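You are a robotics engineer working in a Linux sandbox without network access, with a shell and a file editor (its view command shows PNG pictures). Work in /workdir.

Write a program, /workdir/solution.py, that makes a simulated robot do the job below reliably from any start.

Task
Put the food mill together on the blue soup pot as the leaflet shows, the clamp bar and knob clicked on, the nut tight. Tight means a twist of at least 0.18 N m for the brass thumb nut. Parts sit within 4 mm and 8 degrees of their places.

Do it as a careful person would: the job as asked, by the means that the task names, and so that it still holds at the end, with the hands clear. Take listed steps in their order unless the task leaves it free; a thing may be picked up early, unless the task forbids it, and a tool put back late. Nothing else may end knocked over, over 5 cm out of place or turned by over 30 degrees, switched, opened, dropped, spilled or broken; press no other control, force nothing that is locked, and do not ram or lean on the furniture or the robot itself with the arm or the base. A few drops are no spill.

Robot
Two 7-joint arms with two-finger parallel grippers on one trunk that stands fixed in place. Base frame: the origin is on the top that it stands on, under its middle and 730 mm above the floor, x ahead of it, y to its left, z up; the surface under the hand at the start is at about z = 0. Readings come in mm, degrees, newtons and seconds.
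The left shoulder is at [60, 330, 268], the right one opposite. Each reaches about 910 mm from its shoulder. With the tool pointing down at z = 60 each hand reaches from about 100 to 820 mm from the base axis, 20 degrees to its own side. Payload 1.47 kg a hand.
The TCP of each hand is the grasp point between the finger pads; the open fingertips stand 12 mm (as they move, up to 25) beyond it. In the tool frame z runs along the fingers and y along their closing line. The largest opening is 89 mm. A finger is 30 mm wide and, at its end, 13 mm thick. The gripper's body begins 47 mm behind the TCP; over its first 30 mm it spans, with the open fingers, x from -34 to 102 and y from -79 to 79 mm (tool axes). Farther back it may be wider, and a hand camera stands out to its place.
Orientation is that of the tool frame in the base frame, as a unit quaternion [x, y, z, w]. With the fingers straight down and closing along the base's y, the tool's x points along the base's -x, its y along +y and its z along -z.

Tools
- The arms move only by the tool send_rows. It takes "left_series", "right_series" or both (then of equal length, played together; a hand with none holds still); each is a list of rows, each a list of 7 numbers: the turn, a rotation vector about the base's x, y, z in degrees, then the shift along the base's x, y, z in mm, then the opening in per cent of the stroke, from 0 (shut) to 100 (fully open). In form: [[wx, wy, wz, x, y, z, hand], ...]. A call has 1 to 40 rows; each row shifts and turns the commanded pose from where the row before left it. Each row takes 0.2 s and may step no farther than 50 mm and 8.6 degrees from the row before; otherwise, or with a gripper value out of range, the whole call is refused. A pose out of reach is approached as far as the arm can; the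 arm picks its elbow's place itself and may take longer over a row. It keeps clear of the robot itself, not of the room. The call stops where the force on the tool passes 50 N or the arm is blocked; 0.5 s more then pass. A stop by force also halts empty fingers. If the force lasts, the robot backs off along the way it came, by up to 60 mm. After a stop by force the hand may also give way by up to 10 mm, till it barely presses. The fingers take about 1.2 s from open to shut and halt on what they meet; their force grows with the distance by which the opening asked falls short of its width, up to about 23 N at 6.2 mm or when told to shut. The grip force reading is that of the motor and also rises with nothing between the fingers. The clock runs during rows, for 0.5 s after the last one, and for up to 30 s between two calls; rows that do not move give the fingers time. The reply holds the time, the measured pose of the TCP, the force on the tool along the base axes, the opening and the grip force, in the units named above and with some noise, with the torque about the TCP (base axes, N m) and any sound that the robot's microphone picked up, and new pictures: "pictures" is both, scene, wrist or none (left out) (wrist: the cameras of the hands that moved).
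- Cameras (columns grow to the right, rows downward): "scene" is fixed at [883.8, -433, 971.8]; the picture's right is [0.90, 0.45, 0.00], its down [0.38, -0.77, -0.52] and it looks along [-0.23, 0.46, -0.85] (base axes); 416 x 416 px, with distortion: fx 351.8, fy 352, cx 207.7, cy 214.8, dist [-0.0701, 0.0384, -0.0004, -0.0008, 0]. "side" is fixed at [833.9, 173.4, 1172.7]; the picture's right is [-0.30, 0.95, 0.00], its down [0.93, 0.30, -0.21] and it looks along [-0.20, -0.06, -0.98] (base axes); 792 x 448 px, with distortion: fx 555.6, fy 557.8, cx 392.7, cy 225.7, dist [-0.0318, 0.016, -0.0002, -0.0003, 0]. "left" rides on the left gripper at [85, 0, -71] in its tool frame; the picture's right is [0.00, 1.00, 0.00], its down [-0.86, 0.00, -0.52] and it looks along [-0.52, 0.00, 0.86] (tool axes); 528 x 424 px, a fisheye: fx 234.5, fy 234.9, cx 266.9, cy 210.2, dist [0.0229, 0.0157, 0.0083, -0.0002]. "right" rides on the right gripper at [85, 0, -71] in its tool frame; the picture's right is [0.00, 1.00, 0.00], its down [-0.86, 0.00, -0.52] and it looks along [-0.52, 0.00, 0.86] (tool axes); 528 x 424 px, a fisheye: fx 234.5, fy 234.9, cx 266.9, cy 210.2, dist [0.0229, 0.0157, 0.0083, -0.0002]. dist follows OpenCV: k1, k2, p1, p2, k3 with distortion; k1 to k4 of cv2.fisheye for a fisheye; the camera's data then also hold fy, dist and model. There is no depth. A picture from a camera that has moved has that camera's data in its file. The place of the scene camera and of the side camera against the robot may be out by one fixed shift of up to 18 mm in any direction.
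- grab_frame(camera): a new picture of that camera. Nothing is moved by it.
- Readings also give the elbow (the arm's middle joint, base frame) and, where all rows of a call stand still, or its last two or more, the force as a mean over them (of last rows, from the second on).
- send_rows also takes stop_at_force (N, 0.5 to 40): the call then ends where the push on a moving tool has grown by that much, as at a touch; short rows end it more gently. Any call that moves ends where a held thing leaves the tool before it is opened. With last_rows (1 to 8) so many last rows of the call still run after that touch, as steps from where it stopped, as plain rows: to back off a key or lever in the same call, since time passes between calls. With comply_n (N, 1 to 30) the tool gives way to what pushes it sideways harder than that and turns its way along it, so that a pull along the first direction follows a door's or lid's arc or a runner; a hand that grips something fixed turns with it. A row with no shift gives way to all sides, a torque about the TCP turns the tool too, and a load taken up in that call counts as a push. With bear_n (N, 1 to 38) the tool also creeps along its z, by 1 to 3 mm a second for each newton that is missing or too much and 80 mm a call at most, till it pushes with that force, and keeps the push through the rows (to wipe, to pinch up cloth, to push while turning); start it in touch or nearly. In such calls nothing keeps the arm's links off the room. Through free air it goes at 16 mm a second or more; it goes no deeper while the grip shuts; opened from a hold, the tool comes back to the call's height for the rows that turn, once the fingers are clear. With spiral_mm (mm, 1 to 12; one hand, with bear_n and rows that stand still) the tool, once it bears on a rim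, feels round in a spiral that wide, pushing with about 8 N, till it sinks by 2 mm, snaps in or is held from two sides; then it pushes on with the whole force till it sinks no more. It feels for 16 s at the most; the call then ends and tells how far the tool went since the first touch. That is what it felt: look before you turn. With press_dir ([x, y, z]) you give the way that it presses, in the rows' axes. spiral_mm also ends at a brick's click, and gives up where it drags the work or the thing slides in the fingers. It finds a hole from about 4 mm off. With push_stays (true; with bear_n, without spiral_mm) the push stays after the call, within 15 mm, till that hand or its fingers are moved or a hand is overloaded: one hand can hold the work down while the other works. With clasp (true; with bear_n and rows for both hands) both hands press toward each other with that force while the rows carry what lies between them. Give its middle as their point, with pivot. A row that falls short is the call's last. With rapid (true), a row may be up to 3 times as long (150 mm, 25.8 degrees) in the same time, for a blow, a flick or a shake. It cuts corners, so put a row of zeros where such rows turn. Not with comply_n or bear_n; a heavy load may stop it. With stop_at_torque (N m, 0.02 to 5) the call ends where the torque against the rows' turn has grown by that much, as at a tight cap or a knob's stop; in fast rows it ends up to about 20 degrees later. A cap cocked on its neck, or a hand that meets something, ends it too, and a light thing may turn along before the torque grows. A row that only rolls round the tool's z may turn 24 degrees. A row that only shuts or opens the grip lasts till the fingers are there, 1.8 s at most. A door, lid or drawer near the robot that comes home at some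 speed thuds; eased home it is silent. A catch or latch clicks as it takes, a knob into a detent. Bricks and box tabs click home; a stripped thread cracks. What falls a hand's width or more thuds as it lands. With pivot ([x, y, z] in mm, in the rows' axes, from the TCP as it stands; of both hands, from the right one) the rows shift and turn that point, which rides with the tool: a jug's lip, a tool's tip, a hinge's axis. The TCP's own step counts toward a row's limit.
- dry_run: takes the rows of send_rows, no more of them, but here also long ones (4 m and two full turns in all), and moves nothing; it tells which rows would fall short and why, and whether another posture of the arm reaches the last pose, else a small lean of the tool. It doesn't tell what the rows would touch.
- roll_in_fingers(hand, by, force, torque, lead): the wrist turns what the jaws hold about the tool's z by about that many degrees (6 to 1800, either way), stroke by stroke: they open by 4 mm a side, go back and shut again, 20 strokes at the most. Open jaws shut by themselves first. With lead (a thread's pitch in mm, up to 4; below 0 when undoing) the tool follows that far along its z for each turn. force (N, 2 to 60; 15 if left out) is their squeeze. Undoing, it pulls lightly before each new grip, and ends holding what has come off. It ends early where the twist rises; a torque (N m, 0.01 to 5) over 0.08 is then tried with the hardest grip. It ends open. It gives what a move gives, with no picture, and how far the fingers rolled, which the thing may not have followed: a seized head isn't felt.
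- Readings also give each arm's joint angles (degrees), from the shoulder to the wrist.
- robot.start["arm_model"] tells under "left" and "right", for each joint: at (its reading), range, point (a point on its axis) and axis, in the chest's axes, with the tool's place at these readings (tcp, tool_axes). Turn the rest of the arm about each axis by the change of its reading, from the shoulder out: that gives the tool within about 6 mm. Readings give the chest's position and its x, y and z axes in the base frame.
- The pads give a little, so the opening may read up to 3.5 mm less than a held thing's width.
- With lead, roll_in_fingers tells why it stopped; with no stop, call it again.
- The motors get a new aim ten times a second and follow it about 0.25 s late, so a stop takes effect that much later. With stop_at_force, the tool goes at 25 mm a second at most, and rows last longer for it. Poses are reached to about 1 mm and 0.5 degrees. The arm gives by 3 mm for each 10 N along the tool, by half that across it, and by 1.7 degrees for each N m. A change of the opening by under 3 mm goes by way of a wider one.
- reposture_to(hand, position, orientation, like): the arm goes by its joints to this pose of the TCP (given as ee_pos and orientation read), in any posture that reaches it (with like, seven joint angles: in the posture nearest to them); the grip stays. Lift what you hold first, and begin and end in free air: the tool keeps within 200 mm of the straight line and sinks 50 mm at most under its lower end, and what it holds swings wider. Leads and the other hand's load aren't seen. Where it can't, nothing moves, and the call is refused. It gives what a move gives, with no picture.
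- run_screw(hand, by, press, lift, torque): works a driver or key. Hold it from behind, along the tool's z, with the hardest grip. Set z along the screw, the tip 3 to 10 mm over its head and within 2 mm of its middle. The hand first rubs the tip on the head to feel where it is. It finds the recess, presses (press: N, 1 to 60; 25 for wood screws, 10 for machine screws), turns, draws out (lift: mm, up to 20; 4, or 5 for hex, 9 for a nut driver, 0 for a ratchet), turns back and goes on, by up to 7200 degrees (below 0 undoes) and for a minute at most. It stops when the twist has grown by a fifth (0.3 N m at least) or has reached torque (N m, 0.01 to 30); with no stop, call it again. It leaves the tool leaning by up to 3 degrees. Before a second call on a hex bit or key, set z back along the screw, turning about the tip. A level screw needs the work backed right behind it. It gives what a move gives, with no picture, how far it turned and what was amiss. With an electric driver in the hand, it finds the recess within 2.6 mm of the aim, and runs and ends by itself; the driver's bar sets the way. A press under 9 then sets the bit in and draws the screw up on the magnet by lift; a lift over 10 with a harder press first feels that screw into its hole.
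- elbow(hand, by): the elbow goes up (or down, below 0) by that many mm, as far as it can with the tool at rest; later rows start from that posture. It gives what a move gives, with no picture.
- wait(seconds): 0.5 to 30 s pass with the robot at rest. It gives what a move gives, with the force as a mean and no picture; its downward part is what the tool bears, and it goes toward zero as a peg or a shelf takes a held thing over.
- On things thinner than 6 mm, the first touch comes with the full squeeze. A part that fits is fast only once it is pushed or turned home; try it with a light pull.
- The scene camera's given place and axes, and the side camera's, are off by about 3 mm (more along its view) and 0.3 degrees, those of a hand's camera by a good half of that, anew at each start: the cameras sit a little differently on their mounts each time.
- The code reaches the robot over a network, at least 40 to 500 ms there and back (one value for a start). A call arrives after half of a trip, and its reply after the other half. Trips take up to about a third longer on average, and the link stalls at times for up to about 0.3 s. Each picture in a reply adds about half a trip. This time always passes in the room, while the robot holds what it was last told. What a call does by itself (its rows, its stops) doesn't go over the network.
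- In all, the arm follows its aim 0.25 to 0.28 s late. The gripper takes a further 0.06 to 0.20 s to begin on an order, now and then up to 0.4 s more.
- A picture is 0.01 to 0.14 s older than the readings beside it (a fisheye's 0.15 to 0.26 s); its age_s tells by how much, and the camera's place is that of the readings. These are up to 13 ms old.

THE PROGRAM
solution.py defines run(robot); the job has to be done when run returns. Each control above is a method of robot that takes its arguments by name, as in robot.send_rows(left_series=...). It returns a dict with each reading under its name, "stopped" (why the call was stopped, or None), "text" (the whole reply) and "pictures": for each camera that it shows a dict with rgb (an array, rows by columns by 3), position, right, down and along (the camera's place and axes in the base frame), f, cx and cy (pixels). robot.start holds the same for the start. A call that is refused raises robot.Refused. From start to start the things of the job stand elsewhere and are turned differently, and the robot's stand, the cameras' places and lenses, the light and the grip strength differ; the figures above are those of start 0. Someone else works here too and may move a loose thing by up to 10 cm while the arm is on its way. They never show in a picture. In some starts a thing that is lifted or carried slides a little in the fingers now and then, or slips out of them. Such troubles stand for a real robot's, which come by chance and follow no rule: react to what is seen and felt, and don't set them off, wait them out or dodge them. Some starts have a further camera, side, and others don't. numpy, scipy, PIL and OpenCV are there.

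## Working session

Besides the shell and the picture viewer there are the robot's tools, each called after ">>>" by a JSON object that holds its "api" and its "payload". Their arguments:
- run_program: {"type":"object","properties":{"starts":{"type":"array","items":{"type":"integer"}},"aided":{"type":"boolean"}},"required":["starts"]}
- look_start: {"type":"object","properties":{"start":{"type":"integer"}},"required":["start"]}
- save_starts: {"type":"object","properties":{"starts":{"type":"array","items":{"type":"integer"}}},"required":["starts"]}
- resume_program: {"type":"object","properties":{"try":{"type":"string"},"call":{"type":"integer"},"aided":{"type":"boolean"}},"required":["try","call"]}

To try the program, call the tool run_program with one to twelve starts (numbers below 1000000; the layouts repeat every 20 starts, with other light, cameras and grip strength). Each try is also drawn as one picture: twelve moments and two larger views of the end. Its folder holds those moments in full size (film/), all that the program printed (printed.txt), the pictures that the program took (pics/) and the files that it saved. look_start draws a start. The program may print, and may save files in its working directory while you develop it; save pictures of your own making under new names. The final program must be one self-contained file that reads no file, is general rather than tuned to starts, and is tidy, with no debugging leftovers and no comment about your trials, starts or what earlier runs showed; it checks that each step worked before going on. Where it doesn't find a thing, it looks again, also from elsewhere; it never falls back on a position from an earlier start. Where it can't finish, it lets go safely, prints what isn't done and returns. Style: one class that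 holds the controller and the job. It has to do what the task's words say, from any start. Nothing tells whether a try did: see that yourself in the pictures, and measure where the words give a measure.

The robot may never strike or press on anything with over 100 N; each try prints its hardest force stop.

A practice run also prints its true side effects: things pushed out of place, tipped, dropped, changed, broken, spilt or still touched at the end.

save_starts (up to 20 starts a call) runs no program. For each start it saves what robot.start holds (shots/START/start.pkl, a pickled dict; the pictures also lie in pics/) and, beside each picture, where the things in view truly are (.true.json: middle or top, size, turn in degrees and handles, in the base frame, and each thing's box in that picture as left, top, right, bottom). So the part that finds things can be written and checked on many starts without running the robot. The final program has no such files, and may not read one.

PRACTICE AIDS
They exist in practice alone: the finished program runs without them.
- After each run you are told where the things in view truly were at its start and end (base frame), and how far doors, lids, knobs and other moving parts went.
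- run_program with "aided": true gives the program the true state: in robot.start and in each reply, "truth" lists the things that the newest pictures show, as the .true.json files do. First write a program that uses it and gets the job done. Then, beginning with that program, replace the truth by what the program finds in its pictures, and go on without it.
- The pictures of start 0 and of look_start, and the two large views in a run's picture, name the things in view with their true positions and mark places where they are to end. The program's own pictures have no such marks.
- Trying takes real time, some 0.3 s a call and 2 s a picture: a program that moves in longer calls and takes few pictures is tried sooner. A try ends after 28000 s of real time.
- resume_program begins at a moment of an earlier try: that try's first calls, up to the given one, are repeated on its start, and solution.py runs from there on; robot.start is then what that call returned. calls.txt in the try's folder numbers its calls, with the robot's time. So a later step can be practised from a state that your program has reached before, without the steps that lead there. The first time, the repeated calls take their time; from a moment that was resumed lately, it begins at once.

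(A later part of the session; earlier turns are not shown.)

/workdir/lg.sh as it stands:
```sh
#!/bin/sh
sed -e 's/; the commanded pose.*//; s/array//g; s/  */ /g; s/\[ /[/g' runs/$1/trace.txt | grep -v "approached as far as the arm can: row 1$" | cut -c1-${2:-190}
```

>>> {"api": "run_program", "payload": {"starts": [2,6,7,10], "aided": true}}

```text
start 2: the program ran to its end; ended at 580 s after 359 calls; force stops 0; side effects: none; picture: runs/019_start2/film.png
truly, at the start (base frame, mm): enamel soup pot middle [498.0, -75.0, 45.0], turned 96.0 degrees; mill hopper middle [469.0, -352.0, 44.0], turned -96.0 degrees; sieve disc middle [535.0, 110.0, 22.0], turned -156.0 degrees; mill paddle middle [410.0, 339.0, 66.0], turned 59.0 degrees; coil spring middle [647.0, -301.0, 24.0], turned -159.0 degrees; crank arm middle [679.0, 8.0, 15.0], turned -153.0 degrees; clamp bar middle [642.0, 345.0, 20.0], turned 3.0 degrees; brass thumb nut middle [651.0, -461.0, 14.0], turned -100.0 degrees; crank knob middle [628.0, -91.0, 19.0], turned -161.0 degrees; leaflet middle [204.0, -51.0, 133.0], turned 95.0 degrees; beech board middle [515.0, -347.0, 5.0], turned 84.0 degrees; beech board middle [533.0, 253.0, 15.0], turned 91.0 degrees
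truly, at the end (base frame, mm): enamel soup pot middle [498.0, -75.0, 45.0], turned 96.0 degrees; mill hopper middle [464.0, -94.0, 105.0], turned -150.0 degrees; sieve disc middle [497.0, -74.0, 87.0], turned -150.0 degrees; mill paddle middle [498.0, -74.0, 133.0], turned 119.0 degrees; coil spring middle [497.0, -73.0, 124.0], turned -161.0 degrees; crank arm middle [483.0, -47.0, 178.0], turned 119.0 degrees; clamp bar middle [499.0, -74.0, 147.0], turned 29.0 degrees; brass thumb nut middle [498.0, -74.0, 193.0], turned -98.0 degrees; crank knob middle [628.0, -91.0, 19.0], turned -161.0 degrees; beech board middle [515.0, -347.0, 5.0], turned 84.0 degrees; beech board middle [533.0, 253.0, 15.0], turned 91.0 degrees
Stopped: the nut won't come tight. Not done: putting the knob on, tightening the nut, setting the mill true.

start 6: the program ran to its end; ended at 1476 s after 718 calls; force stops 0; side effects: none; picture: runs/019_start6/film.png
truly, at the start (base frame, mm): enamel soup pot middle [669.0, -30.0, 45.0], turned -112.0 degrees; mill hopper middle [485.0, -350.0, 44.0], turned -90.0 degrees; sieve disc middle [467.0, 186.0, 22.0], turned 88.0 degrees; mill paddle middle [406.0, 387.0, 65.0], turned 76.0 degrees; coil spring middle [474.0, -140.0, 15.0], turned 61.0 degrees; crank arm middle [527.0, 37.0, 15.0], turned 75.0 degrees; clamp bar middle [579.0, 258.0, 25.0], turned 88.0 degrees; brass thumb nut middle [520.0, -41.0, 8.0], turned 50.0 degrees; crank knob middle [586.0, -164.0, 13.0], turned 14.0 degrees; beech board middle [534.0, 259.0, 15.0], turned 88.0 degrees; leaflet middle [236.0, -44.0, 133.0], turned 81.0 degrees; beech board middle [530.0, -340.0, 5.0], turned 90.0 degrees
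truly, at the end (base frame, mm): enamel soup pot middle [668.0, -29.0, 45.0], turned -111.0 degrees; mill hopper middle [688.0, -68.0, 105.0], turned -64.0 degrees; sieve disc middle [670.0, -32.0, 87.0], turned 93.0 degrees; mill paddle middle [669.0, -32.0, 133.0], turned -159.0 degrees; coil spring middle [669.0, -33.0, 124.0], turned -5.0 degrees; crank arm middle [642.0, -45.0, 180.0], turned -155.0 degrees; clamp bar middle [670.0, -32.0, 147.0], turned 116.0 degrees; brass thumb nut middle [669.0, -32.0, 187.0], turned 19.0 degrees; crank knob middle [613.0, -58.0, 189.0], turned 33.0 degrees; beech board middle [530.0, -340.0, 5.0], turned 90.0 degrees; beech board middle [534.0, 259.0, 15.0], turned 88.0 degrees
The nut is tight.
Stopped: the mill doesn't sit true on the pot. Not done: setting the mill true.

start 7: the program ran to its end; ended at 953 s after 463 calls; force stops 0; side effects: none; picture: runs/019_start7/film.png
truly, at the start (base frame, mm): enamel soup pot middle [447.0, 128.0, 45.0], turned -82.0 degrees; mill hopper middle [473.0, -234.0, 44.0], turned 176.0 degrees; sieve disc middle [564.0, 421.0, 22.0], turned -85.0 degrees; mill paddle middle [415.0, 518.0, 65.0], turned -2.0 degrees; coil spring middle [499.0, -13.0, 15.0], turned 10.0 degrees; crank arm middle [706.0, 505.0, 21.0], turned 120.0 degrees; clamp bar middle [621.0, 106.0, 16.0], turned 119.0 degrees; brass thumb nut middle [660.0, -98.0, 17.0], turned -142.0 degrees; crank knob middle [365.0, -92.0, 19.0], turned -143.0 degrees; leaflet middle [205.0, 54.0, 133.0], turned 96.0 degrees; beech board middle [551.0, -200.0, 5.0], turned 88.0 degrees; beech board middle [549.0, 419.0, 15.0], turned 88.0 degrees
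truly, at the end (base frame, mm): enamel soup pot middle [447.0, 127.0, 45.0], turned -82.0 degrees; mill hopper middle [408.0, 117.0, 105.0], turned -166.0 degrees; sieve disc middle [448.0, 125.0, 87.0], turned -94.0 degrees; mill paddle middle [448.0, 126.0, 133.0], turned 102.0 degrees; coil spring middle [449.0, 127.0, 124.0], turned 3.0 degrees; crank arm middle [439.0, 155.0, 180.0], turned 107.0 degrees; clamp bar middle [448.0, 126.0, 147.0], turned -166.0 degrees; brass thumb nut middle [448.0, 126.0, 187.0], turned -148.0 degrees; crank knob middle [430.0, 185.0, 189.0], turned -140.0 degrees; beech board middle [551.0, -200.0, 5.0], turned 88.0 degrees; beech board middle [549.0, 419.0, 15.0], turned 88.0 degrees
The nut is tight.
The food mill is put together.

start 10: the program ran to its end; ended at 923 s after 404 calls; force stops 0; side effects: none; picture: runs/019_start10/film.png
truly, at the start (base frame, mm): enamel soup pot middle [627.0, -37.0, 45.0], turned 145.0 degrees; mill hopper middle [495.0, -409.0, 44.0], turned -93.0 degrees; sieve disc middle [445.0, 107.0, 22.0], turned -173.0 degrees; mill paddle middle [415.0, 370.0, 65.0], turned 62.0 degrees; coil spring middle [458.0, -171.0, 15.0], turned -25.0 degrees; crank arm middle [679.0, 203.0, 24.0], turned -138.0 degrees; clamp bar middle [575.0, 372.0, 20.0], turned -62.0 degrees; brass thumb nut middle [429.0, -105.0, 8.0], turned 73.0 degrees; crank knob middle [512.0, -187.0, 28.0], turned 140.0 degrees; leaflet middle [237.0, -150.0, 133.0], turned 85.0 degrees; beech board middle [539.0, -326.0, 5.0], turned 99.0 degrees; beech board middle [537.0, 241.0, 15.0], turned 91.0 degrees
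truly, at the end (base frame, mm): enamel soup pot middle [627.0, -37.0, 45.0], turned 145.0 degrees; mill hopper middle [587.0, -46.0, 105.0], turned -167.0 degrees; sieve disc middle [627.0, -37.0, 87.0], turned -179.0 degrees; mill paddle middle [628.0, -37.0, 133.0], turned 103.0 degrees; coil spring middle [627.0, -38.0, 124.0], turned -34.0 degrees; crank arm middle [620.0, -8.0, 180.0], turned 105.0 degrees; clamp bar middle [627.0, -37.0, 147.0], turned 13.0 degrees; brass thumb nut middle [628.0, -37.0, 187.0], turned 10.0 degrees; crank knob middle [611.0, 22.0, 189.0], turned 145.0 degrees; beech board middle [539.0, -326.0, 5.0], turned 99.0 degrees; beech board middle [537.0, 241.0, 15.0], turned 91.0 degrees; leaflet middle [237.0, -150.0, 133.0], turned 85.0 degrees
The nut is tight.
The food mill is put together.
```

```bash
cd /workdir && ./lg.sh 019_start2 220 | tail -70
```

```text
495s #282 track True [0.5] [0. 0. 0.] [err [-0.3 0.7 -0.6] y96 t0]
495s #282 measure nut False [0.0] [498.2 -74.6 185. ] y0.5 t1.6 [err [0.1 -0.5 -0.2] y-97 t0]
496s #283 ! left hand out of reach, approached as far as the arm can: row 2 (row 2: the arm would meet the other arm; short by 28.0 mm and 2.0 degrees)
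497s #284 ! left hand out of reach, approached as far as the arm can: row 1 (row 1: the arm would meet the other arm; short by 43.0 mm and 3.0 degrees)
499s #286 ! left hand out of reach, approached as far as the arm can: row 2 (row 2: the arm would meet the other arm; short by 27.0 mm and 7.0 degrees)
500s #287 ! left hand out of reach, approached as far as the arm can: row 1 (row 1: the arm would meet the other arm; short by 36.0 mm and 8.0 degrees)
501s #288 track True [0.52] [0. 0. 0.] [err [-0.3 0.7 -0.6] y96 t0]
501s #288 measure nut False [0.0] [498.3 -74.6 185.1] y0.5 t1.6 [err [0.1 -0.4 -0.1] y-98 t0]
502s #289 ! left hand out of reach, approached as far as the arm can: row 2 (row 2: the arm would meet the other arm; short by 27.0 mm and 2.0 degrees)
503s #290 ! left hand out of reach, approached as far as the arm can: row 1 (row 1: the arm would meet the other arm; short by 44.0 mm and 3.0 degrees)
505s #292 ! left hand out of reach, approached as far as the arm can: row 2 (row 2: the arm would meet the other arm; short by 27.0 mm and 7.0 degrees)
506s #293 ! left hand out of reach, approached as far as the arm can: row 1 (row 1: the arm would meet the other arm; short by 34.0 mm and 8.0 degrees)
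507s #294 track True [0.51] [0. 0. 0.] [err [-0.3 0.7 -0.6] y96 t0]
507s #294 measure nut False [0.0] [498.3 -74.8 185.1] y0.7 t1.6 [err [0.2 -0.7 -0.1] y-98 t0]
508s #295 ! left hand out of reach, approached as far as the arm can: row 2 (row 2: the arm would meet the other arm; short by 29.0 mm and 2.0 degrees)
509s #296 ! left hand out of reach, approached as far as the arm can: row 1 (row 1: the arm would meet the other arm; short by 44.0 mm and 3.0 degrees)
512s #298 ! left hand out of reach, approached as far as the arm can: row 2 (row 2: the arm would meet the other arm; short by 28.0 mm and 7.0 degrees)
512s #299 ! left hand out of reach, approached as far as the arm can: row 1 (row 1: the arm would meet the other arm; short by 36.0 mm and 8.0 degrees)
513s #300 track True [0.51] [0. 0. 0.] [err [-0.3 0.7 -0.6] y96 t0]
513s #300 measure nut False [0.0] [498.3 -74.6 185.1] y0.6 t1.6 [err [0.2 -0.5 -0.1] y-98 t0]
515s #301 ! left hand out of reach, approached as far as the arm can: row 2 (row 2: the arm would meet the other arm; short by 29.0 mm and 2.0 degrees)
516s #302 ! left hand out of reach, approached as far as the arm can: row 1 (row 1: the arm would meet the other arm; short by 41.0 mm and 3.0 degrees)
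518s #304 ! left hand out of reach, approached as far as the arm can: row 2 (row 2: the arm would meet the other arm; short by 28.0 mm and 7.0 degrees)
519s #305 ! left hand out of reach, approached as far as the arm can: row 1 (row 1: the arm would meet the other arm; short by 36.0 mm and 8.0 degrees)
520s #306 track True [0.52] [0. 0. 0.] [err [-0.3 0.7 -0.6] y96 t0]
520s #306 measure nut False [0.0] [498.2 -74.6 185.1] y0.5 t1.6 [err [0.1 -0.5 -0.1] y-98 t0]
521s #307 ! left hand out of reach, approached as far as the arm can: row 2 (row 2: the arm would meet the other arm; short by 28.0 mm and 2.0 degrees)
522s #308 ! left hand out of reach, approached as far as the arm can: row 1 (row 1: the arm would meet the other arm; short by 43.0 mm and 3.0 degrees)
524s #310 ! left hand out of reach, approached as far as the arm can: row 2 (row 2: the arm would meet the other arm; short by 28.0 mm and 7.0 degrees)
525s #311 ! left hand out of reach, approached as far as the arm can: row 1 (row 1: the arm would meet the other arm; short by 35.0 mm and 8.0 degrees)
526s #312 track True [0.51] [0. 0. 0.] [err [-0.3 0.7 -0.6] y96 t0]
526s #312 measure nut False [0.0] [498.2 -74.6 185.1] y0.5 t1.6 [err [0.1 -0.4 -0.1] y-98 t0]
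527s #313 ! left hand out of reach, approached as far as the arm can: row 2 (row 2: the arm would meet the other arm; short by 29.0 mm and 2.0 degrees)
528s #314 ! left hand out of reach, approached as far as the arm can: row 1 (row 1: the arm would meet the other arm; short by 44.0 mm and 3.0 degrees)
530s #316 ! left hand out of reach, approached as far as the arm can: row 2 (row 2: the arm would meet the other arm; short by 28.0 mm and 7.0 degrees)
531s #317 ! left hand out of reach, approached as far as the arm can: row 1 (row 1: the arm would meet the other arm; short by 34.0 mm and 8.0 degrees)
532s #318 track True [0.51] [0. 0. 0.] [err [-0.3 0.7 -0.6] y96 t0]
532s #318 measure nut False [0.0] [498.3 -74.8 185.1] y0.7 t1.6 [err [0.2 -0.6 -0.1] y-98 t0]
533s #319 ! left hand out of reach, approached as far as the arm can: row 2 (row 2: the arm would meet the other arm; short by 28.0 mm and 2.0 degrees)
534s #320 ! left hand out of reach, approached as far as the arm can: row 1 (row 1: the arm would meet the other arm; short by 42.0 mm and 3.0 degrees)
536s #322 ! left hand out of reach, approached as far as the arm can: row 2 (row 2: the arm would meet the other arm; short by 28.0 mm and 7.0 degrees)
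537s #323 ! left hand out of reach, approached as far as the arm can: row 1 (row 1: the arm would meet the other arm; short by 35.0 mm and 8.0 degrees)
538s #324 track True [0.52] [0. 0. 0.] [err [-0.3 0.7 -0.6] y96 t0]
538s #324 measure nut False [0.0] [498.3 -74.6 185.1] y0.6 t1.6 [err [0.1 -0.5 -0.1] y-98 t0]
539s #325 ! left hand out of reach, approached as far as the arm can: row 2 (row 2: the arm would meet the other arm; short by 29.0 mm and 2.0 degrees)
540s #326 ! left hand out of reach, approached as far as the arm can: row 1 (row 1: the arm would meet the other arm; short by 45.0 mm and 3.0 degrees)
542s #328 ! left hand out of reach, approached as far as the arm can: row 2 (row 2: the arm would meet the other arm; short by 29.0 mm and 7.0 degrees)
543s #329 ! left hand out of reach, approached as far as the arm can: row 1 (row 1: the arm would meet the other arm; short by 33.0 mm and 8.0 degrees)
544s #330 track True [0.51] [0. 0. 0.] [err [-0.3 0.7 -0.6] y96 t0]
544s #330 measure nut False [0.0] [498.3 -74.7 185.2] y0.7 t1.6 [err [0.2 -0.6 -0. ] y-98 t0]
545s #331 ! left hand out of reach, approached as far as the arm can: row 2 (row 2: the arm would meet the other arm; short by 28.0 mm and 2.0 degrees)
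546s #332 ! left hand out of reach, approached as far as the arm can: row 1 (row 1: the arm would meet the other arm; short by 42.0 mm and 3.0 degrees)
548s #334 ! left hand out of reach, approached as far as the arm can: row 2 (row 2: the arm would meet the other arm; short by 28.0 mm and 7.0 degrees)
549s #335 ! left hand out of reach, approached as far as the arm can: row 1 (row 1: the arm would meet the other arm; short by 35.0 mm and 8.0 degrees)
550s #336 track True [0.51] [0. 0. 0.] [err [-0.3 0.7 -0.6] y96 t0]
550s #336 measure nut False [0.0] [498.3 -74.6 185.2] y0.6 t1.6 [err [0.1 -0.5 -0. ] y-98 t0]
552s #337 ! left hand out of reach, approached as far as the arm can: row 2 (row 2: the arm would meet the other arm; short by 29.0 mm and 2.0 degrees)
552s #338 ! left hand out of reach, approached as far as the arm can: row 1 (row 1: the arm would meet the other arm; short by 42.0 mm and 3.0 degrees)
554s #340 ! left hand out of reach, approached as far as the arm can: row 2 (row 2: the arm would meet the other arm; short by 28.0 mm and 7.0 degrees)
555s #341 ! left hand out of reach, approached as far as the arm can: row 1 (row 1: the arm would meet the other arm; short by 35.0 mm and 8.0 degrees)
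556s #342 track True [0.52] [0. 0. 0.] [err [-0.3 0.7 -0.6] y96 t0]
556s #342 measure nut False [0.0] [498.2 -74.7 185.2] y0.6 t1.6 [err [0.1 -0.5 -0. ] y-98 t0]
558s #343 ! left hand out of reach, approached as far as the arm can: row 2 (row 2: the arm would meet the other arm; short by 29.0 mm and 2.0 degrees)
558s #344 ! left hand out of reach, approached as far as the arm can: row 1 (row 1: the arm would meet the other arm; short by 43.0 mm and 3.0 degrees)
561s #346 ! left hand out of reach, approached as far as the arm can: row 2 (row 2: the arm would meet the other arm; short by 29.0 mm and 7.0 degrees)
562s #347 ! left hand out of reach, approached as far as the arm can: row 1 (row 1: the arm would meet the other arm; short by 34.0 mm and 8.0 degrees)
562s #348 track True [0.51] [0. 0. 0.] [err [-0.3 0.7 -0.6] y96 t0]
562s #348 measure nut False [0.0] [498.2 -74.6 185.2] y0.5 t1.6 [err [0.1 -0.4 -0. ] y-98 t0]
562s #348 >> Stopped: the nut won't come tight. Not done: putting the knob on, tightening the nut, setting the mill true.
580s #359 END ['pot', 'hopper', 'disc', 'paddle', 'spring', 'bar', 'crank', 'nut'] cpu 50 elbow-wall 173 j1 7.2
```

```bash
cd /workdir && ./lg.sh 019_start6 220 | grep -nE "INSPECT|MOVED|leant|blocked|slipped|APPROACH|SITS|set down|turn_nut|>>|HOLD|lower" | cut -c1-230
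```

```text
3:52s #17 APPROACH hopper right final=True cost 26.5 w6 gap 22 grip [-69.7 -40.3 60.5] pitch 18 goalyaw -60 j [42 -6 -19 144 -30 44 15]
20:120s #54 lower False [669.9 -31.5 78.7] y-59.9 t0.3 aim [669.6 -30.3 70.1] y-60.0 t0.0
35:168s #83 lower False [669.6 -32.5 80.1] y-59.9 t0.6 aim [669.2 -30.2 70.1] y-60.0 t0.0
50:216s #112 lower False [669.3 -28.3 82.3] y-59.9 t0.1 aim [669.2 -30.1 70. ] y-60.0 t0.0
53:233s #120 set down
55:244s #124 APPROACH hopper right final=True cost 26.5 w6 gap 22 grip [-69.7 -40.3 60.5] pitch 18 goalyaw -60 j [34 -5 -10 144 -29 43 15]
72:310s #161 lower False [669.2 -27.1 83.8] y-60.3 t0.2 aim [668.9 -29.9 70. ] y-60.0 t0.0
76:325s #170 lower True [668.8 -30.6 71.6] y-60.2 t0.1 aim [668.6 -29.3 70. ] y-60.0 t0.0
77:335s #176 SITS hopper True [0.56, 0.56] [667.9 -27.7 70.4] y-60.5 t0.3 off [-0.6 1.6 0.4] [err [0.8 -0.1 1. ] y-61 t0]
78:335s #176 >> The hopper is on.
80:346s #182 APPROACH disc right final=True cost 6.8 w11.6 gap 27.6 grip [-0. -0. 29.] pitch 0 goalyaw -165 j [46 45 8 75 -6 61 -1]
81:353s #185 MOVED disc [467.0, 186.0, 22.0] [482.0, 253.0, 22.0] 0
85:376s #199 APPROACH disc right final=True cost 7.9 w11.6 gap 27.6 grip [1.4 2.5 30.3] pitch 10 goalyaw -180 j [50 49 7 71 -6 51 2]
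92:408s #215 lower True [668.5 -26.9 73. ] y179.9 t0.2 aim [667.7 -27.3 73. ] y-180.0 t0.1
94:416s #221 SITS disc True [0.66, 0.66] [667.6 -27.4 72.6] y180.0 t0.8 off [0. -0.1 -0.2] [err [0.7 -0.5 -1.6] y96 t0]
95:416s #221 >> The disc is on.
97:432s #230 APPROACH paddle left final=True cost 7.7 w12.4 gap 28.4 grip [-0.7 -2.7 78.5] pitch 20 goalyaw -151 j [16 1 -17 130 -10 67 -25]
104:468s #248 lower True [669.1 -30. 76.3] y-151.0 t0.2 aim [668.8 -29.2 76.9] y-151.0 t0.1
106:478s #254 SITS paddle True [0.63, 0.63] [668.5 -29.3 76.5] y-150.6 t0.4 off [0. -0. -0.3] [err [0.3 -0. 0.8] y-151 t0]
107:478s #254 >> The paddle is on.
109:502s #266 APPROACH spring right final=True cost 8.1 w19.6 gap 35.6 grip [2.7 0. 30.4] pitch 10 goalyaw -135 j [17 9 3 134 16 37 -92]
116:543s #288 lower True [667.3 -30. 115.1] y-135.1 t0.2 aim [668.4 -28.3 118.9] y-135.0 t0.2
118:552s #294 SITS spring True [0.53, 0.47] [667.2 -29.6 107.1] y-135.0 t1.8 off [-1.3 -1.1 0.1] [err [0.3 -0.1 -1.9] y3 t0]
119:552s #294 >> The spring is on.
121:568s #303 APPROACH bar left final=True cost 8.3 w26.6 gap 42.6 grip [2.3 0. 33.2] pitch 10 goalyaw 119 j [12 20 -9 115 18 46 -101]
128:607s #326 lower True [666.7 -25.8 131.5] y119.0 t0.2 aim [666.6 -26.2 130.8] y119.3 t0.0
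132:618s #333 SITS bar True [0.72, 0.72] [667.1 -26.6 130. ] y118.9 t0.8 off [-0.7 3.2 -0.6] [err [-0. 0.3 -1.8] y119 t0]
133:618s #333 >> The bar is on.
135:638s #344 APPROACH crank right final=True cost 12.0 w7.6 gap 23.6 grip [62. 0. 28.9] pitch 0 goalyaw -150 j [39 37 2 89 -1 54 -112]
143:682s #368 lower True [666.6 -28. 163.5] y-151.1 t0.4 aim [666.2 -28. 164.2] y-151.1 t0.4
145:692s #374 SITS crank True [0.51, 0.51] [666.2 -28. 164.7] y-151.0 t3.3 off [0.4 0.4 0.5] [err [0.1 -0.2 -0.1] y-151 t4]
146:692s #374 >> The crank is on.
148:709s #383 APPROACH nut right final=True cost 12.2 w26.6 gap 42.6 grip [0. 3.8 29.1] pitch 10 goalyaw 120 j [40 20 -7 109 3 52 -109]
155:742s #402 lower True [665.8 -27.6 184.2] y120.0 t0.8 aim [665.7 -28.6 185.7] y120.0 t0.7
157:751s #408 SITS nut True [0.6, 0.6] [666.2 -26.8 185.2] y120.0 t1.2 off [0.2 1.6 -0.7] [err [0.3 0.1 -0. ] y24 t0]
158:751s #408 >> The nut is on.
159:777s #421 HOLD left 10.0 gap 7.9 [45. 43. 15. 87. -89. 83. -52.]
162:853s #435 MOVED leaflet [236.0, -44.0, 133.0] [242.0, -45.0, 133.0] 0
163:853s #435 ! the right upper arm leant on something, up to 42 N
164:856s #437 turn_nut 720 None holder F [0.4, -0.2, 0.5]
167:931s #450 ! the right upper arm leant on something, up to 25 N
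168:934s #452 ! the right upper arm leant on something, up to 9 N
169:934s #452 turn_nut 720 None holder F [0.4, 0.7, -0.1]
170:936s #453 ! the right upper arm leant on something, up to 6 N
173:1032s #465 MOVED leaflet [242.0, -42.0, 133.0] [242.0, -37.0, 133.0] 0
174:1032s #465 ! the right upper arm leant on something, up to 29 N
175:1036s #467 MOVED leaflet [242.0, -37.0, 133.0] [239.0, -27.0, 133.0] 0
176:1036s #467 ! the right upper arm leant on something, up to 37 N
177:1036s #467 turn_nut 720 685.0 holder F [-0.7, 1.2, 4.9]
178:1038s #468 ! the right upper arm leant on something, up to 27 N
181:1074s #483 turn_nut 720 32.0 holder F [0.0, 0.7, 5.1]
185:1089s #492 >> The nut is tight.
187:1108s #502 APPROACH knob right final=True cost 15.3 w25.6 gap 41.6 grip [-23. 0. 20.] pitch 90 goalyaw 90 j [7 24 10 107 -1 49 95]
205:1164s #540 lower False [613.9 -61. 196.3] y90.1 t0.3 aim [612.1 -61.6 170.5] y90.0 t0.1
220:1199s #565 lower True [612.7 -55.8 171.3] y90.2 t0.4 aim [612.3 -58.4 170.8] y90.0 t0.4
222:1208s #571 SITS knob False [0.71, 0.72] [612.9 -56.1 170.9] y90.2 t1.3 off [-1.1 -5.3 1.3] [err [0.1 1.5 0.9] y34 t0]
223:1208s #571 >> The knob is on.
229:1230s #584 INSPECT [-1.8 -0.7 -0. ] 4.4 true [-2. 3.] nut [-1. 3.] [-64.0, -158.0, -155.0]
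241:1290s #618 INSPECT [-2.1 -0.6 -0. ] 4.5 true [-2. 3.] nut [-1. 3.] [-64.0, -158.0, -155.0]
253:1347s #650 INSPECT [-2. -0.6 -0. ] 4.4 true [-2. 3.] nut [-1. 3.] [-64.0, -158.0, -155.0]
264:1409s #682 INSPECT [-2.3 -0.7 -0. ] 4.4 true [-2. 3.] nut [-1. 3.] [-64.0, -159.0, -155.0]
276:1466s #714 INSPECT [-2.2 -0.8 -0. ] 4.8 true [-2. 3.] nut [-1. 3.] [-64.0, -159.0, -155.0]
277:1466s #714 >> Stopped: the mill doesn't sit true on the pot. Not done: setting the mill true.
```

```bash
cd /workdir && ./lg.sh 019_start6 240 | sed -n '1,76p;158,242p' | cut -c1-240
```

```text
18s #10 survey (0,)
52s #17 search hopper 0.29 [485.2 -310.2 8.8] y-89.9 t0.0 [err [0.3 -0.9 0.2] y-90 t0]
52s #17 APPROACH hopper right final=True cost 26.5 w6 gap 22 grip [-69.7 -40.3 60.5] pitch 18 goalyaw -60 j [42 -6 -19 144 -30 44 15]
67s #24 grip True moved(tool) [-1.7 -2.4 6.2] [0.4 -0.7 1. ] [0.31, 0.41, 0.21, 0.28] gap 4.5 [err [-1.1 -3.7 -1.9] y-90 t5]
67s #24 pick_up True gap 4.5
79s #30 grip True moved(tool) [0.8 -0.3 0.1] [0.3 0.2 -0.5] [0.4, 0.4, 0.39, 0.26] gap 4.5 [err [2.1 -3.3 -1.9] y-59 t3]
79s #30 track True [0.75] [1.6 -1. -0.2] [err [0.6 -0.3 -0.8] y-112 t0]
86s #34 guarded False left [0.2 -1.1 9.4] F [1.1, -1.5, -2.8] part [669.9 -31.6 75.9] y-59.9 t0.4
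89s #36 guarded False left [0.3 -0.2 13.6] F [0.6, -1.9, -1.7] part [669.8 -30.6 79.9] y-60.2 t0.1
90s #37 grip True moved(tool) [-0. 0.3 0.1] [-0.1 -0.1 -0. ] [0.39, 0.38, 0.38, 0.26] gap 4.5 [err [2.2 -2.9 -1.6] y-60 t3]
94s #39 guarded False left [-1.1 0.7 16.4] F [0.6, 0.9, -1.6] part [669.1 -28.4 82.7] y-59.9 t0.3
98s #41 guarded False left [0.7 -1.3 12.7] F [0.2, -2.2, -2.1] part [670.5 -31.1 78.5] y-60.2 t0.4
101s #43 guarded False left [0.3 0.7 15.6] F [0.4, -0.5, -2.2] part [669.2 -29.4 82. ] y-59.8 t0.2
104s #45 guarded False left [0.6 -0.7 13.3] F [2.7, -0.1, -2.0] part [669.3 -31.4 79.4] y-59.8 t0.2
106s #46 grip True moved(tool) [0.2 0.4 0.1] [-0.3 0.1 -0.1] [0.4, 0.39, 0.37, 0.27] gap 4.5 [err [2. -2.7 -2. ] y-60 t3]
109s #48 guarded False left [0.4 -0.3 13.7] F [1.2, -1.9, -2.2] part [670.8 -30.3 80.1] y-60.3 t0.3
113s #50 guarded False left [-0.4 0.6 16. ] F [-0.2, -0.4, -1.8] part [667.9 -29.6 82. ] y-59.8 t0.2
116s #52 guarded False left [-0.4 0. 15.4] F [1.0, -0.9, -2.9] part [670.1 -29.3 81.8] y-60.4 t0.1
120s #54 guarded False left [1.2 -0.7 12.3] F [2.1, -2.0, -2.2] part [669.9 -31.5 78.7] y-59.9 t0.3
120s #54 lower False [669.9 -31.5 78.7] y-59.9 t0.3 aim [669.6 -30.3 70.1] y-60.0 t0.0
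128s #59 grip True moved(tool) [0.4 0. 0.2] [0.1 -0.1 -0.7] [0.41, 0.41, 0.37, 0.24] gap 4.5 [err [2.9 -2.8 -1.8] y-59 t3]
128s #59 track True [0.74] [-0.3 0.2 -0.1] [err [0.2 -0.2 -0.8] y-111 t0]
134s #63 guarded False left [0.2 -0.6 13.9] F [1.2, -0.5, -3.2] part [669.5 -30.9 80.1] y-60.1 t0.1
138s #65 guarded False left [-0.8 0. 15.8] F [0.2, -1.1, -2.1] part [668.7 -29.5 82. ] y-60.1 t0.1
138s #66 grip True moved(tool) [-0. 0.4 0.1] [-0.2 -0.1 -0.2] [0.4, 0.4, 0.37, 0.27] gap 4.5 [err [2.4 -3.5 -1.3] y-60 t3]
142s #68 guarded False left [0.6 -0.1 15.3] F [0.4, 0.0, -3.7] part [670.2 -29.4 80.9] y-59.9 t0.4
146s #70 guarded False left [0.7 0.1 13.2] F [2.4, -0.4, -2.6] part [669.7 -30.9 79.9] y-59.9 t0.5
149s #72 guarded False left [-0.8 0.1 16.8] F [0.7, 0.1, -2.4] part [667.1 -31.5 82.8] y-60.3 t0.2
153s #74 guarded False left [0.6 -0. 15.1] F [0.3, -0.3, -2.3] part [668.9 -30.4 80.9] y-59.9 t0.3
154s #75 grip True moved(tool) [0. 0.2 -0. ] [0. -0. -0.1] [0.41, 0.4, 0.36, 0.27] gap 4.5 [err [3.5 -2.6 -1.7] y-60 t4]
157s #77 guarded False left [-1. 0.7 16.6] F [0.4, -0.9, -1.5] part [667.1 -31.6 82.5] y-60.0 t0.4
160s #79 guarded False left [0.8 -0.1 15.4] F [0.2, -0.5, -1.7] part [670.6 -28.3 81.6] y-60.1 t0.5
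164s #81 guarded False left [0.6 -1. 13.8] F [1.8, -0.6, -2.5] part [669.3 -33. 79.9] y-60.0 t0.1
168s #83 guarded False left [0.7 -0.4 13.3] F [1.4, -0.2, -2.0] part [669.6 -32.5 80.1] y-59.9 t0.6
168s #83 lower False [669.6 -32.5 80.1] y-59.9 t0.6 aim [669.2 -30.2 70.1] y-60.0 t0.0
176s #88 grip True moved(tool) [0.2 -0.2 0.2] [0.1 0.3 0.1] [0.41, 0.4, 0.35, 0.26] gap 4.5 [err [3.3 -2.8 -1.8] y-60 t4]
176s #88 track True [0.73] [0. -0. -0.1] [err [0.3 -0.1 -0.9] y-111 t0]
182s #92 guarded False left [1.6 -1.2 11. ] F [0.9, -2.4, -3.5] part [670.7 -32. 77.3] y-60.2 t0.3
186s #94 guarded False left [0.1 0.9 15.6] F [-0.2, 0.1, -1.7] part [669.8 -28.5 81.6] y-59.6 t0.3
187s #95 grip True moved(tool) [0.1 0.1 -0.5] [0.2 0. -0.1] [0.39, 0.37, 0.36, 0.27] gap 4.5 [err [3.4 -2.8 -1.6] y-60 t4]
191s #97 guarded False left [0.3 -0.7 14.2] F [1.4, -0.1, -2.6] part [669.4 -31.4 80.3] y-60.1 t0.1
194s #99 guarded False left [-1. 0.6 16.5] F [0.1, 0.3, -1.3] part [668. -29.5 82.7] y-60.1 t0.1
198s #101 guarded False left [1. -1.5 9.4] F [0.6, -1.5, -3.1] part [670.4 -31.6 75.5] y-60.3 t0.0
201s #103 guarded False left [-0.4 0.5 16.4] F [0.0, -0.7, -1.5] part [668.9 -29.3 82.1] y-59.9 t0.3
202s #104 grip True moved(tool) [0.1 0.1 0.4] [-0.1 0.2 0.2] [0.39, 0.39, 0.36, 0.27] gap 4.5 [err [3.4 -2.8 -1.7] y-60 t4]
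206s #106 guarded False left [0.7 -0.9 11.6] F [0.7, -0.8, -2.4] part [670.7 -31.7 78.3] y-60.1 t0.6
210s #108 guarded False left [-0.9 1. 16.2] F [0.2, 0.7, -1.8] part [668.9 -28.6 81.9] y-60.0 t0.4
213s #110 guarded False left [0.1 -1.1 12.9] F [1.0, -1.3, -2.7] part [669.9 -31.1 78.9] y-59.9 t0.1
216s #112 guarded False left [-0.7 1.5 16.3] F [1.1, 0.2, -1.0] part [669.3 -28.3 82.3] y-59.9 t0.1
216s #112 lower False [669.3 -28.3 82.3] y-59.9 t0.1 aim [669.2 -30.1 70. ] y-60.0 t0.0
225s #116 grip True moved(tool) [-0.4 -0.2 -0.1] [0.2 0. 0.2] [0.41, 0.4, 0.36, 0.25] gap 4.5 [err [0.2 -4.4 -2.1] y-90 t4]
230s #118 guarded False left [0.3 0.8 7.8] F [0.3, 0.0, -1.1] part [485.4 -310.5 5.7] y-90.1 t0.8
233s #120 set down
244s #124 search hopper 0.44 [484.8 -305.2 9.1] y-90.2 t0.0 [err [-0.3 -0.9 0.5] y-90 t0]
244s #124 APPROACH hopper right final=True cost 26.5 w6 gap 22 grip [-69.7 -40.3 60.5] pitch 18 goalyaw -60 j [34 -5 -10 144 -29 43 15]
259s #131 grip True moved(tool) [-1.8 -2.6 6.3] [0.5 -0.5 1.2] [0.31, 0.4, 0.25, 0.27] gap 4.6 [err [-1.8 -3.8 -0.9] y-91 t6]
259s #131 pick_up True gap 4.6
270s #137 grip True moved(tool) [0.6 -0. 0.3] [-0. 0.3 -0.1] [0.4, 0.39, 0.38, 0.26] gap 4.6 [err [1.2 -3.5 -1.8] y-59 t3]
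270s #137 track True [0.76] [-0.3 0.2 -0. ] [err [-0.1 -0.9 -0.9] y-111 t0]
277s #141 guarded False left [0.2 -0.4 14.7] F [0.7, -1.0, -2.8] part [669.1 -30.4 80.7] y-59.8 t0.3
280s #143 guarded False left [0.6 -0.1 13.9] F [-0.3, -1.7, -2.4] part [669.5 -29.9 80.3] y-60.4 t0.3
281s #144 grip True moved(tool) [0. 0.3 0.1] [-0.1 -0.1 0. ] [0.39, 0.38, 0.38, 0.27] gap 4.6 [err [1.6 -3.4 -2. ] y-60 t3]
285s #146 guarded False left [0.8 -0. 16.4] F [1.0, -0.9, -1.7] part [669.2 -28.8 82.2] y-59.8 t0.2
288s #148 guarded False left [-1.1 1.3 16.8] F [-0.2, -0.7, -1.7] part [666.7 -29.5 82.9] y-60.2 t0.2
292s #150 guarded False left [-0.2 -1. 14.4] F [-0.1, 0.4, -1.8] part [667.9 -31. 80.2] y-59.8 t0.3
295s #152 guarded False left [1. -0.8 12.1] F [1.6, -1.1, -3.8] part [669. -31.5 78.8] y-60.4 t0.8
296s #153 grip True moved(tool) [0.5 0.2 0.2] [-0.1 0.2 -0. ] [0.39, 0.38, 0.38, 0.27] gap 4.6 [err [1.4 -3.3 -1.1] y-60 t3]
300s #155 guarded False left [-1.5 0.5 16.7] F [-0.1, 0.1, -1.8] part [667. -28.2 82.6] y-59.9 t0.6
303s #157 guarded False left [0.4 -0.1 15.5] F [0.1, -1.0, -1.2] part [668.1 -29.6 81. ] y-59.9 t0.5
307s #159 guarded False left [-0.4 0.2 15.3] F [-0.9, -1.4, -1.4] part [670.3 -28.9 81.6] y-60.0 t0.3
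310s #161 guarded False left [0.4 1.1 17.7] F [0.1, 0.3, -2.3] part [669.2 -27.1 83.8] y-60.3 t0.2
310s #161 lower False [669.2 -27.1 83.8] y-60.3 t0.2 aim [668.9 -29.9 70. ] y-60.0 t0.0
318s #166 grip True moved(tool) [1.1 -0. -0.3] [0.2 0.3 -0.8] [0.39, 0.4, 0.37, 0.26] gap 4.6 [err [1.1 -2.9 -1.7] y-59 t3]
318s #166 track True [0.76] [-0.3 0.6 -0. ] [err [-0.4 -0.3 -0.9] y-111 t0]
325s #170 guarded False left [0.4 -1.1 5.6] F [1.7, -0.1, -4.1] part [668.8 -30.6 71.6] y-60.2 t0.1
325s #170 lower True [668.8 -30.6 71.6] y-60.2 t0.1 aim [668.6 -29.3 70. ] y-60.0 t0.0
751s #408 >> The nut is on.
777s #421 HOLD left 10.0 gap 7.9 [45. 43. 15. 87. -89. 83. -52.]
791s #430 track True [0.47] [0. 0. 0.] [err [0.6 -0.3 -0.9] y-111 t0]
791s #430 measure nut True [0.64] [666.6 -27. 185.2] y120.0 t0.6 [err [0.5 0. 0. ] y25 t0]
853s #435 MOVED leaflet [236.0, -44.0, 133.0] [242.0, -45.0, 133.0] 0
853s #435 ! the right upper arm leant on something, up to 42 N
856s #437 turn_nut 720 None holder F [0.4, -0.2, 0.5]
869s #445 track True [0.48] [0. 0. 0.] [err [0.6 -0.3 -0.9] y-111 t0]
869s #445 measure nut True [0.63] [666.4 -27.4 183.6] y119.9 t0.5 [err [0.3 -0.3 0.4] y27 t0]
931s #450 ! the right upper arm leant on something, up to 25 N
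934s #452 ! the right upper arm leant on something, up to 9 N
934s #452 turn_nut 720 None holder F [0.4, 0.7, -0.1]
936s #453 ! the right upper arm leant on something, up to 6 N
946s #460 track True [0.48] [0. 0. 0.] [err [0.6 -0.3 -0.9] y-111 t0]
946s #460 measure nut True [0.63] [666.7 -27.6 181.5] y120.0 t0.8 [err [0.6 0.5 0.3] y27 t0]
1032s #465 MOVED leaflet [242.0, -42.0, 133.0] [242.0, -37.0, 133.0] 0
1032s #465 ! the right upper arm leant on something, up to 29 N
1036s #467 MOVED leaflet [242.0, -37.0, 133.0] [239.0, -27.0, 133.0] 0
1036s #467 ! the right upper arm leant on something, up to 37 N
1036s #467 turn_nut 720 685.0 holder F [-0.7, 1.2, 4.9]
1038s #468 ! the right upper arm leant on something, up to 27 N
1049s #476 track True [0.47] [0. 0. 0.] [err [-0.4 -0.3 -0.9] y-111 t0]
1049s #476 measure nut True [0.64] [667.8 -30.7 179.1] y118.4 t0.9 [err [-0.3 0.3 -1.1] y37 t1]
1074s #483 turn_nut 720 32.0 holder F [0.0, 0.7, 5.1]
1085s #490 track True [0.47] [0. 0. 0.] [err [0.6 -0.3 -0.9] y-111 t0]
1085s #490 measure nut True [0.63] [669.1 -32.7 179.4] y116.8 t1.4 [err [-0.1 0.2 -0.8] y19 t1]
1085s #490 measure crank True [0.44, 0.25, 0.43] [668.8 -32.7 162.9] y-155.5 t0.1 [err [0.2 0.8 -1.3] y-155 t1]
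1089s #492 >> The nut is tight.
1108s #502 search knob 0.73 [589.2 -181.3 6.8] y101.5 t80.9 [err [0.3 1.2 -3.2] y14 t83]
1108s #502 APPROACH knob right final=True cost 15.3 w25.6 gap 41.6 grip [-23. 0. 20.] pitch 90 goalyaw 90 j [7 24 10 107 -1 49 95]
1121s #509 grip True moved(tool) [-0.1 0.1 -1.8] [-0.2 1.7 0. ] [0.73, 0.24, 0.72, 0.67] gap 26.8 [err [0.2 1. -1.5] y13 t84]
1121s #509 pick_up True gap 26.8
1133s #516 grip True moved(tool) [-0.1 -0.1 -0.1] [0.4 0.2 0.1] [0.75, 0.75, 0.73, 0.62] gap 26.8 [err [-0.3 1.9 0.9] y32 t1]
1133s #516 track True [0.35] [-0.5 -1.3 0. ] [err [0. -1.6 -0.9] y-111 t0]
1133s #516 measure crank True [0.49, 0.46, 0.36] [667.7 -34. 165.4] y-153.6 t0.1 [err [-2.5 -2.5 0.2] y-155 t0]
1138s #520 guarded False left [0.2 0.3 29.7] F [0.4, -0.5, 0.7] part [612.4 -61.3 196.2] y89.9 t0.2
1141s #522 guarded False left [0.1 -0.2 29.7] F [0.3, 0.1, 0.2] part [611.8 -62.8 196.2] y90.4 t0.2
1142s #523 grip True moved(tool) [-0. 0.1 -0.1] [-0.1 0.2 0.1] [0.63, 0.63, 0.6, 0.55] gap 26.8 [err [-0.3 2.2 1.2] y33 t1]
1145s #525 guarded False left [0.6 0.3 30. ] F [-0.5, 0.6, 0.5] part [611.9 -60.6 196.4] y90.0 t0.2
1147s #527 guarded False left [-0.4 0.3 29.5] F [-1.1, -0.1, 1.5] part [612.8 -61.9 196.2] y90.0 t0.6
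1150s #529 guarded False left [0.3 -1.2 29.6] F [-0.4, -0.6, 0.3] part [611.4 -62.9 196. ] y90.0 t0.2
1152s #531 guarded False left [-0.6 0.4 29.9] F [0.7, 0.6, 0.5] part [610.2 -61. 196.3] y90.0 t0.2
1153s #532 grip True moved(tool) [-0. -0.1 0.1] [0.1 -0.2 -0.2] [0.59, 0.59, 0.52, 0.55] gap 26.8 [err [0.2 2.1 1.3] y33 t1]
1156s #534 guarded False left [-0.3 -0. 29.6] F [0.1, -0.1, 1.0] part [612.5 -59.7 196.3] y90.0 t0.5
1159s #536 guarded False left [-0.7 0.3 29.5] F [0.3, -0.1, 0.5] part [612.2 -63.1 196. ] y89.9 t0.3
1161s #538 guarded False left [0.2 0. 29.5] F [-0.2, 0.4, 1.4] part [611.3 -61.6 196.1] y90.1 t0.2
1164s #540 guarded False left [0.4 -0.1 29.8] F [-0.4, 0.3, 1.1] part [613.9 -61. 196.3] y90.1 t0.3
1164s #540 lower False [613.9 -61. 196.3] y90.1 t0.3 aim [612.1 -61.6 170.5] y90.0 t0.1
1171s #545 grip True moved(tool) [0.1 0. -0.1] [-0. 0.1 0.1] [0.73, 0.73, 0.72, 0.61] gap 26.8 [err [0.7 2.2 1.4] y33 t1]
1171s #545 track True [0.36] [-0.2 -1.8 0. ] [err [-0.1 -3.4 -0.9] y-111 t0]
1171s #545 measure crank True [0.44, 0.3, 0.46] [669.5 -34.4 165.4] y-157.2 t0.4 [err [-1.4 -1.2 0.3] y-155 t0]
1176s #549 guarded False left [0.1 0.8 29.1] F [-0.7, -0.1, -0.2] part [612.3 -57.6 196. ] y90.3 t0.4
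1179s #551 guarded False left [0.9 -0.1 29.5] F [-0.2, 0.3, 0.5] part [613.1 -59.3 196.3] y89.9 t0.7
1180s #552 grip True moved(tool) [-0.1 -0.1 0.1] [0.1 -0.2 -0.1] [0.61, 0.61, 0.53, 0.54] gap 26.8 [err [0.4 1.7 1.3] y33 t1]
1183s #554 guarded False left [0.4 -0.5 29.2] F [-0.5, 0.2, 0.5] part [612.5 -59.4 196. ] y89.7 t0.4
1185s #556 guarded False left [-1.5 0. 29.3] F [-0.1, 0.7, 0.0] part [609.6 -58.6 196.2] y90.2 t0.6
1188s #558 guarded False left [1.5 0.1 29.3] F [-1.3, 0.3, 0.2] part [613.1 -58.3 196.1] y89.8 t0.6
1190s #560 guarded False left [-0.1 -0.7 29.4] F [-0.4, -0.3, 0.6] part [611. -59.4 196.1] y90.3 t0.3
1191s #561 grip True moved(tool) [-0.1 -0. 0.3] [0. -0.6 -0.1] [0.6, 0.59, 0.51, 0.54] gap 26.8 [err [0.2 1.7 1.1] y34 t1]
1194s #563 guarded False left [0.5 -0.2 29.1] F [-0.5, -0.5, -0.5] part [611.9 -58. 196.1] y89.7 t0.6
1199s #565 ! heard: snap
1199s #565 guarded False left [0.3 0.6 4.5] F [-0.6, 0.6, 1.7] part [612.7 -55.8 171.3] y90.2 t0.4
1199s #565 lower True [612.7 -55.8 171.3] y90.2 t0.4 aim [612.3 -58.4 170.8] y90.0 t0.4
1208s #571 track True [0.38] [0. 0. 0.] [err [-0.1 -3.4 -0.9] y-111 t0]
1208s #571 SITS knob False [0.71, 0.72] [612.9 -56.1 170.9] y90.2 t1.3 off [-1.1 -5.3 1.3] [err [0.1 1.5 0.9] y34 t0]
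1208s #571 >> The knob is on.
1230s #584 track True [0.47] [0. 0. 0.] [err [-0.1 -3.4 -0.9] y-111 t0]
1230s #584 measure bar True [0.68] [669.8 -31.8 130.6] y115.9 t0.1 [err [-0.2 0.2 -1.2] y116 t0]
1230s #584 measure crank True [0.42, 0.43, 0.17] [673.3 -30. 165.2] y-155.2 t0.0 [err [3.8 2.3 0.1] y-155 t0]
1230s #584 measure nut True [0.66] [669.4 -32. 179.7] y116.9 t1.1 [err [0.2 0.1 0.5] y19 t0]
1230s #584 measure knob True [0.74] [613.5 -57.8 170.5] y87.9 t0.1 [err [0.6 0.2 0.4] y34 t0]
1230s #584 INSPECT [-1.8 -0.7 -0. ] 4.4 true [-2. 3.] nut [-1. 3.] [-64.0, -158.0, -155.0]
1245s #592 ! left hand out of reach, approached as far as the arm can: row 4 (row 4: the arm is stretched; short by 29.0 mm and 0.0 degrees)
1250s #594 ! left hand out of reach, approached as far as the arm can: row 4 (row 4: the arm is stretched; short by 6.0 mm and 0.0 degrees)
1250s #594 guarded True left [-18.8 9.7 29.4] F [0.5, -0.4, 0.1] None
1252s #595 ! left hand out of reach, approached as far as the arm can: row 8 (row 8: the arm is stretched; short by 4.0 mm and 0.0 degrees)
1252s #595 guarded True left [-13.6 7.8 23.7] F [0.0, -0.4, -0.2] None
1254s #597 ! left hand out of reach, approached as far as the arm can: row 1 (row 1: the arm is stretched; short by 7.0 mm and 0.0 degrees)
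1290s #618 track True [0.49] [0. 0. 0.] [err [-0.1 -3.4 -0.9] y-111 t0]
1290s #618 measure bar True [0.68] [670. -31.8 130.7] y116.0 t0.1 [err [-0. 0.2 -1.1] y116 t0]
1290s #618 measure crank True [0.44, 0.45, 0.45] [673.6 -30.2 165.5] y-155.2 t0.1 [err [4. 2.1 0.3] y-155 t0]
1290s #618 measure nut True [0.69] [669.5 -32.1 179.6] y116.9 t1.3 [err [0.3 -0. 0.4] y19 t0]
1290s #618 measure knob True [0.74] [613.6 -57.9 170.3] y88.0 t0.0 [err [0.6 0.1 0.2] y34 t0]
1290s #618 INSPECT [-2.1 -0.6 -0. ] 4.5 true [-2. 3.] nut [-1. 3.] [-64.0, -158.0, -155.0]
1306s #626 ! left hand out of reach, approached as far as the arm can: row 4 (row 4: the arm is stretched; short by 28.0 mm and 0.0 degrees)
```

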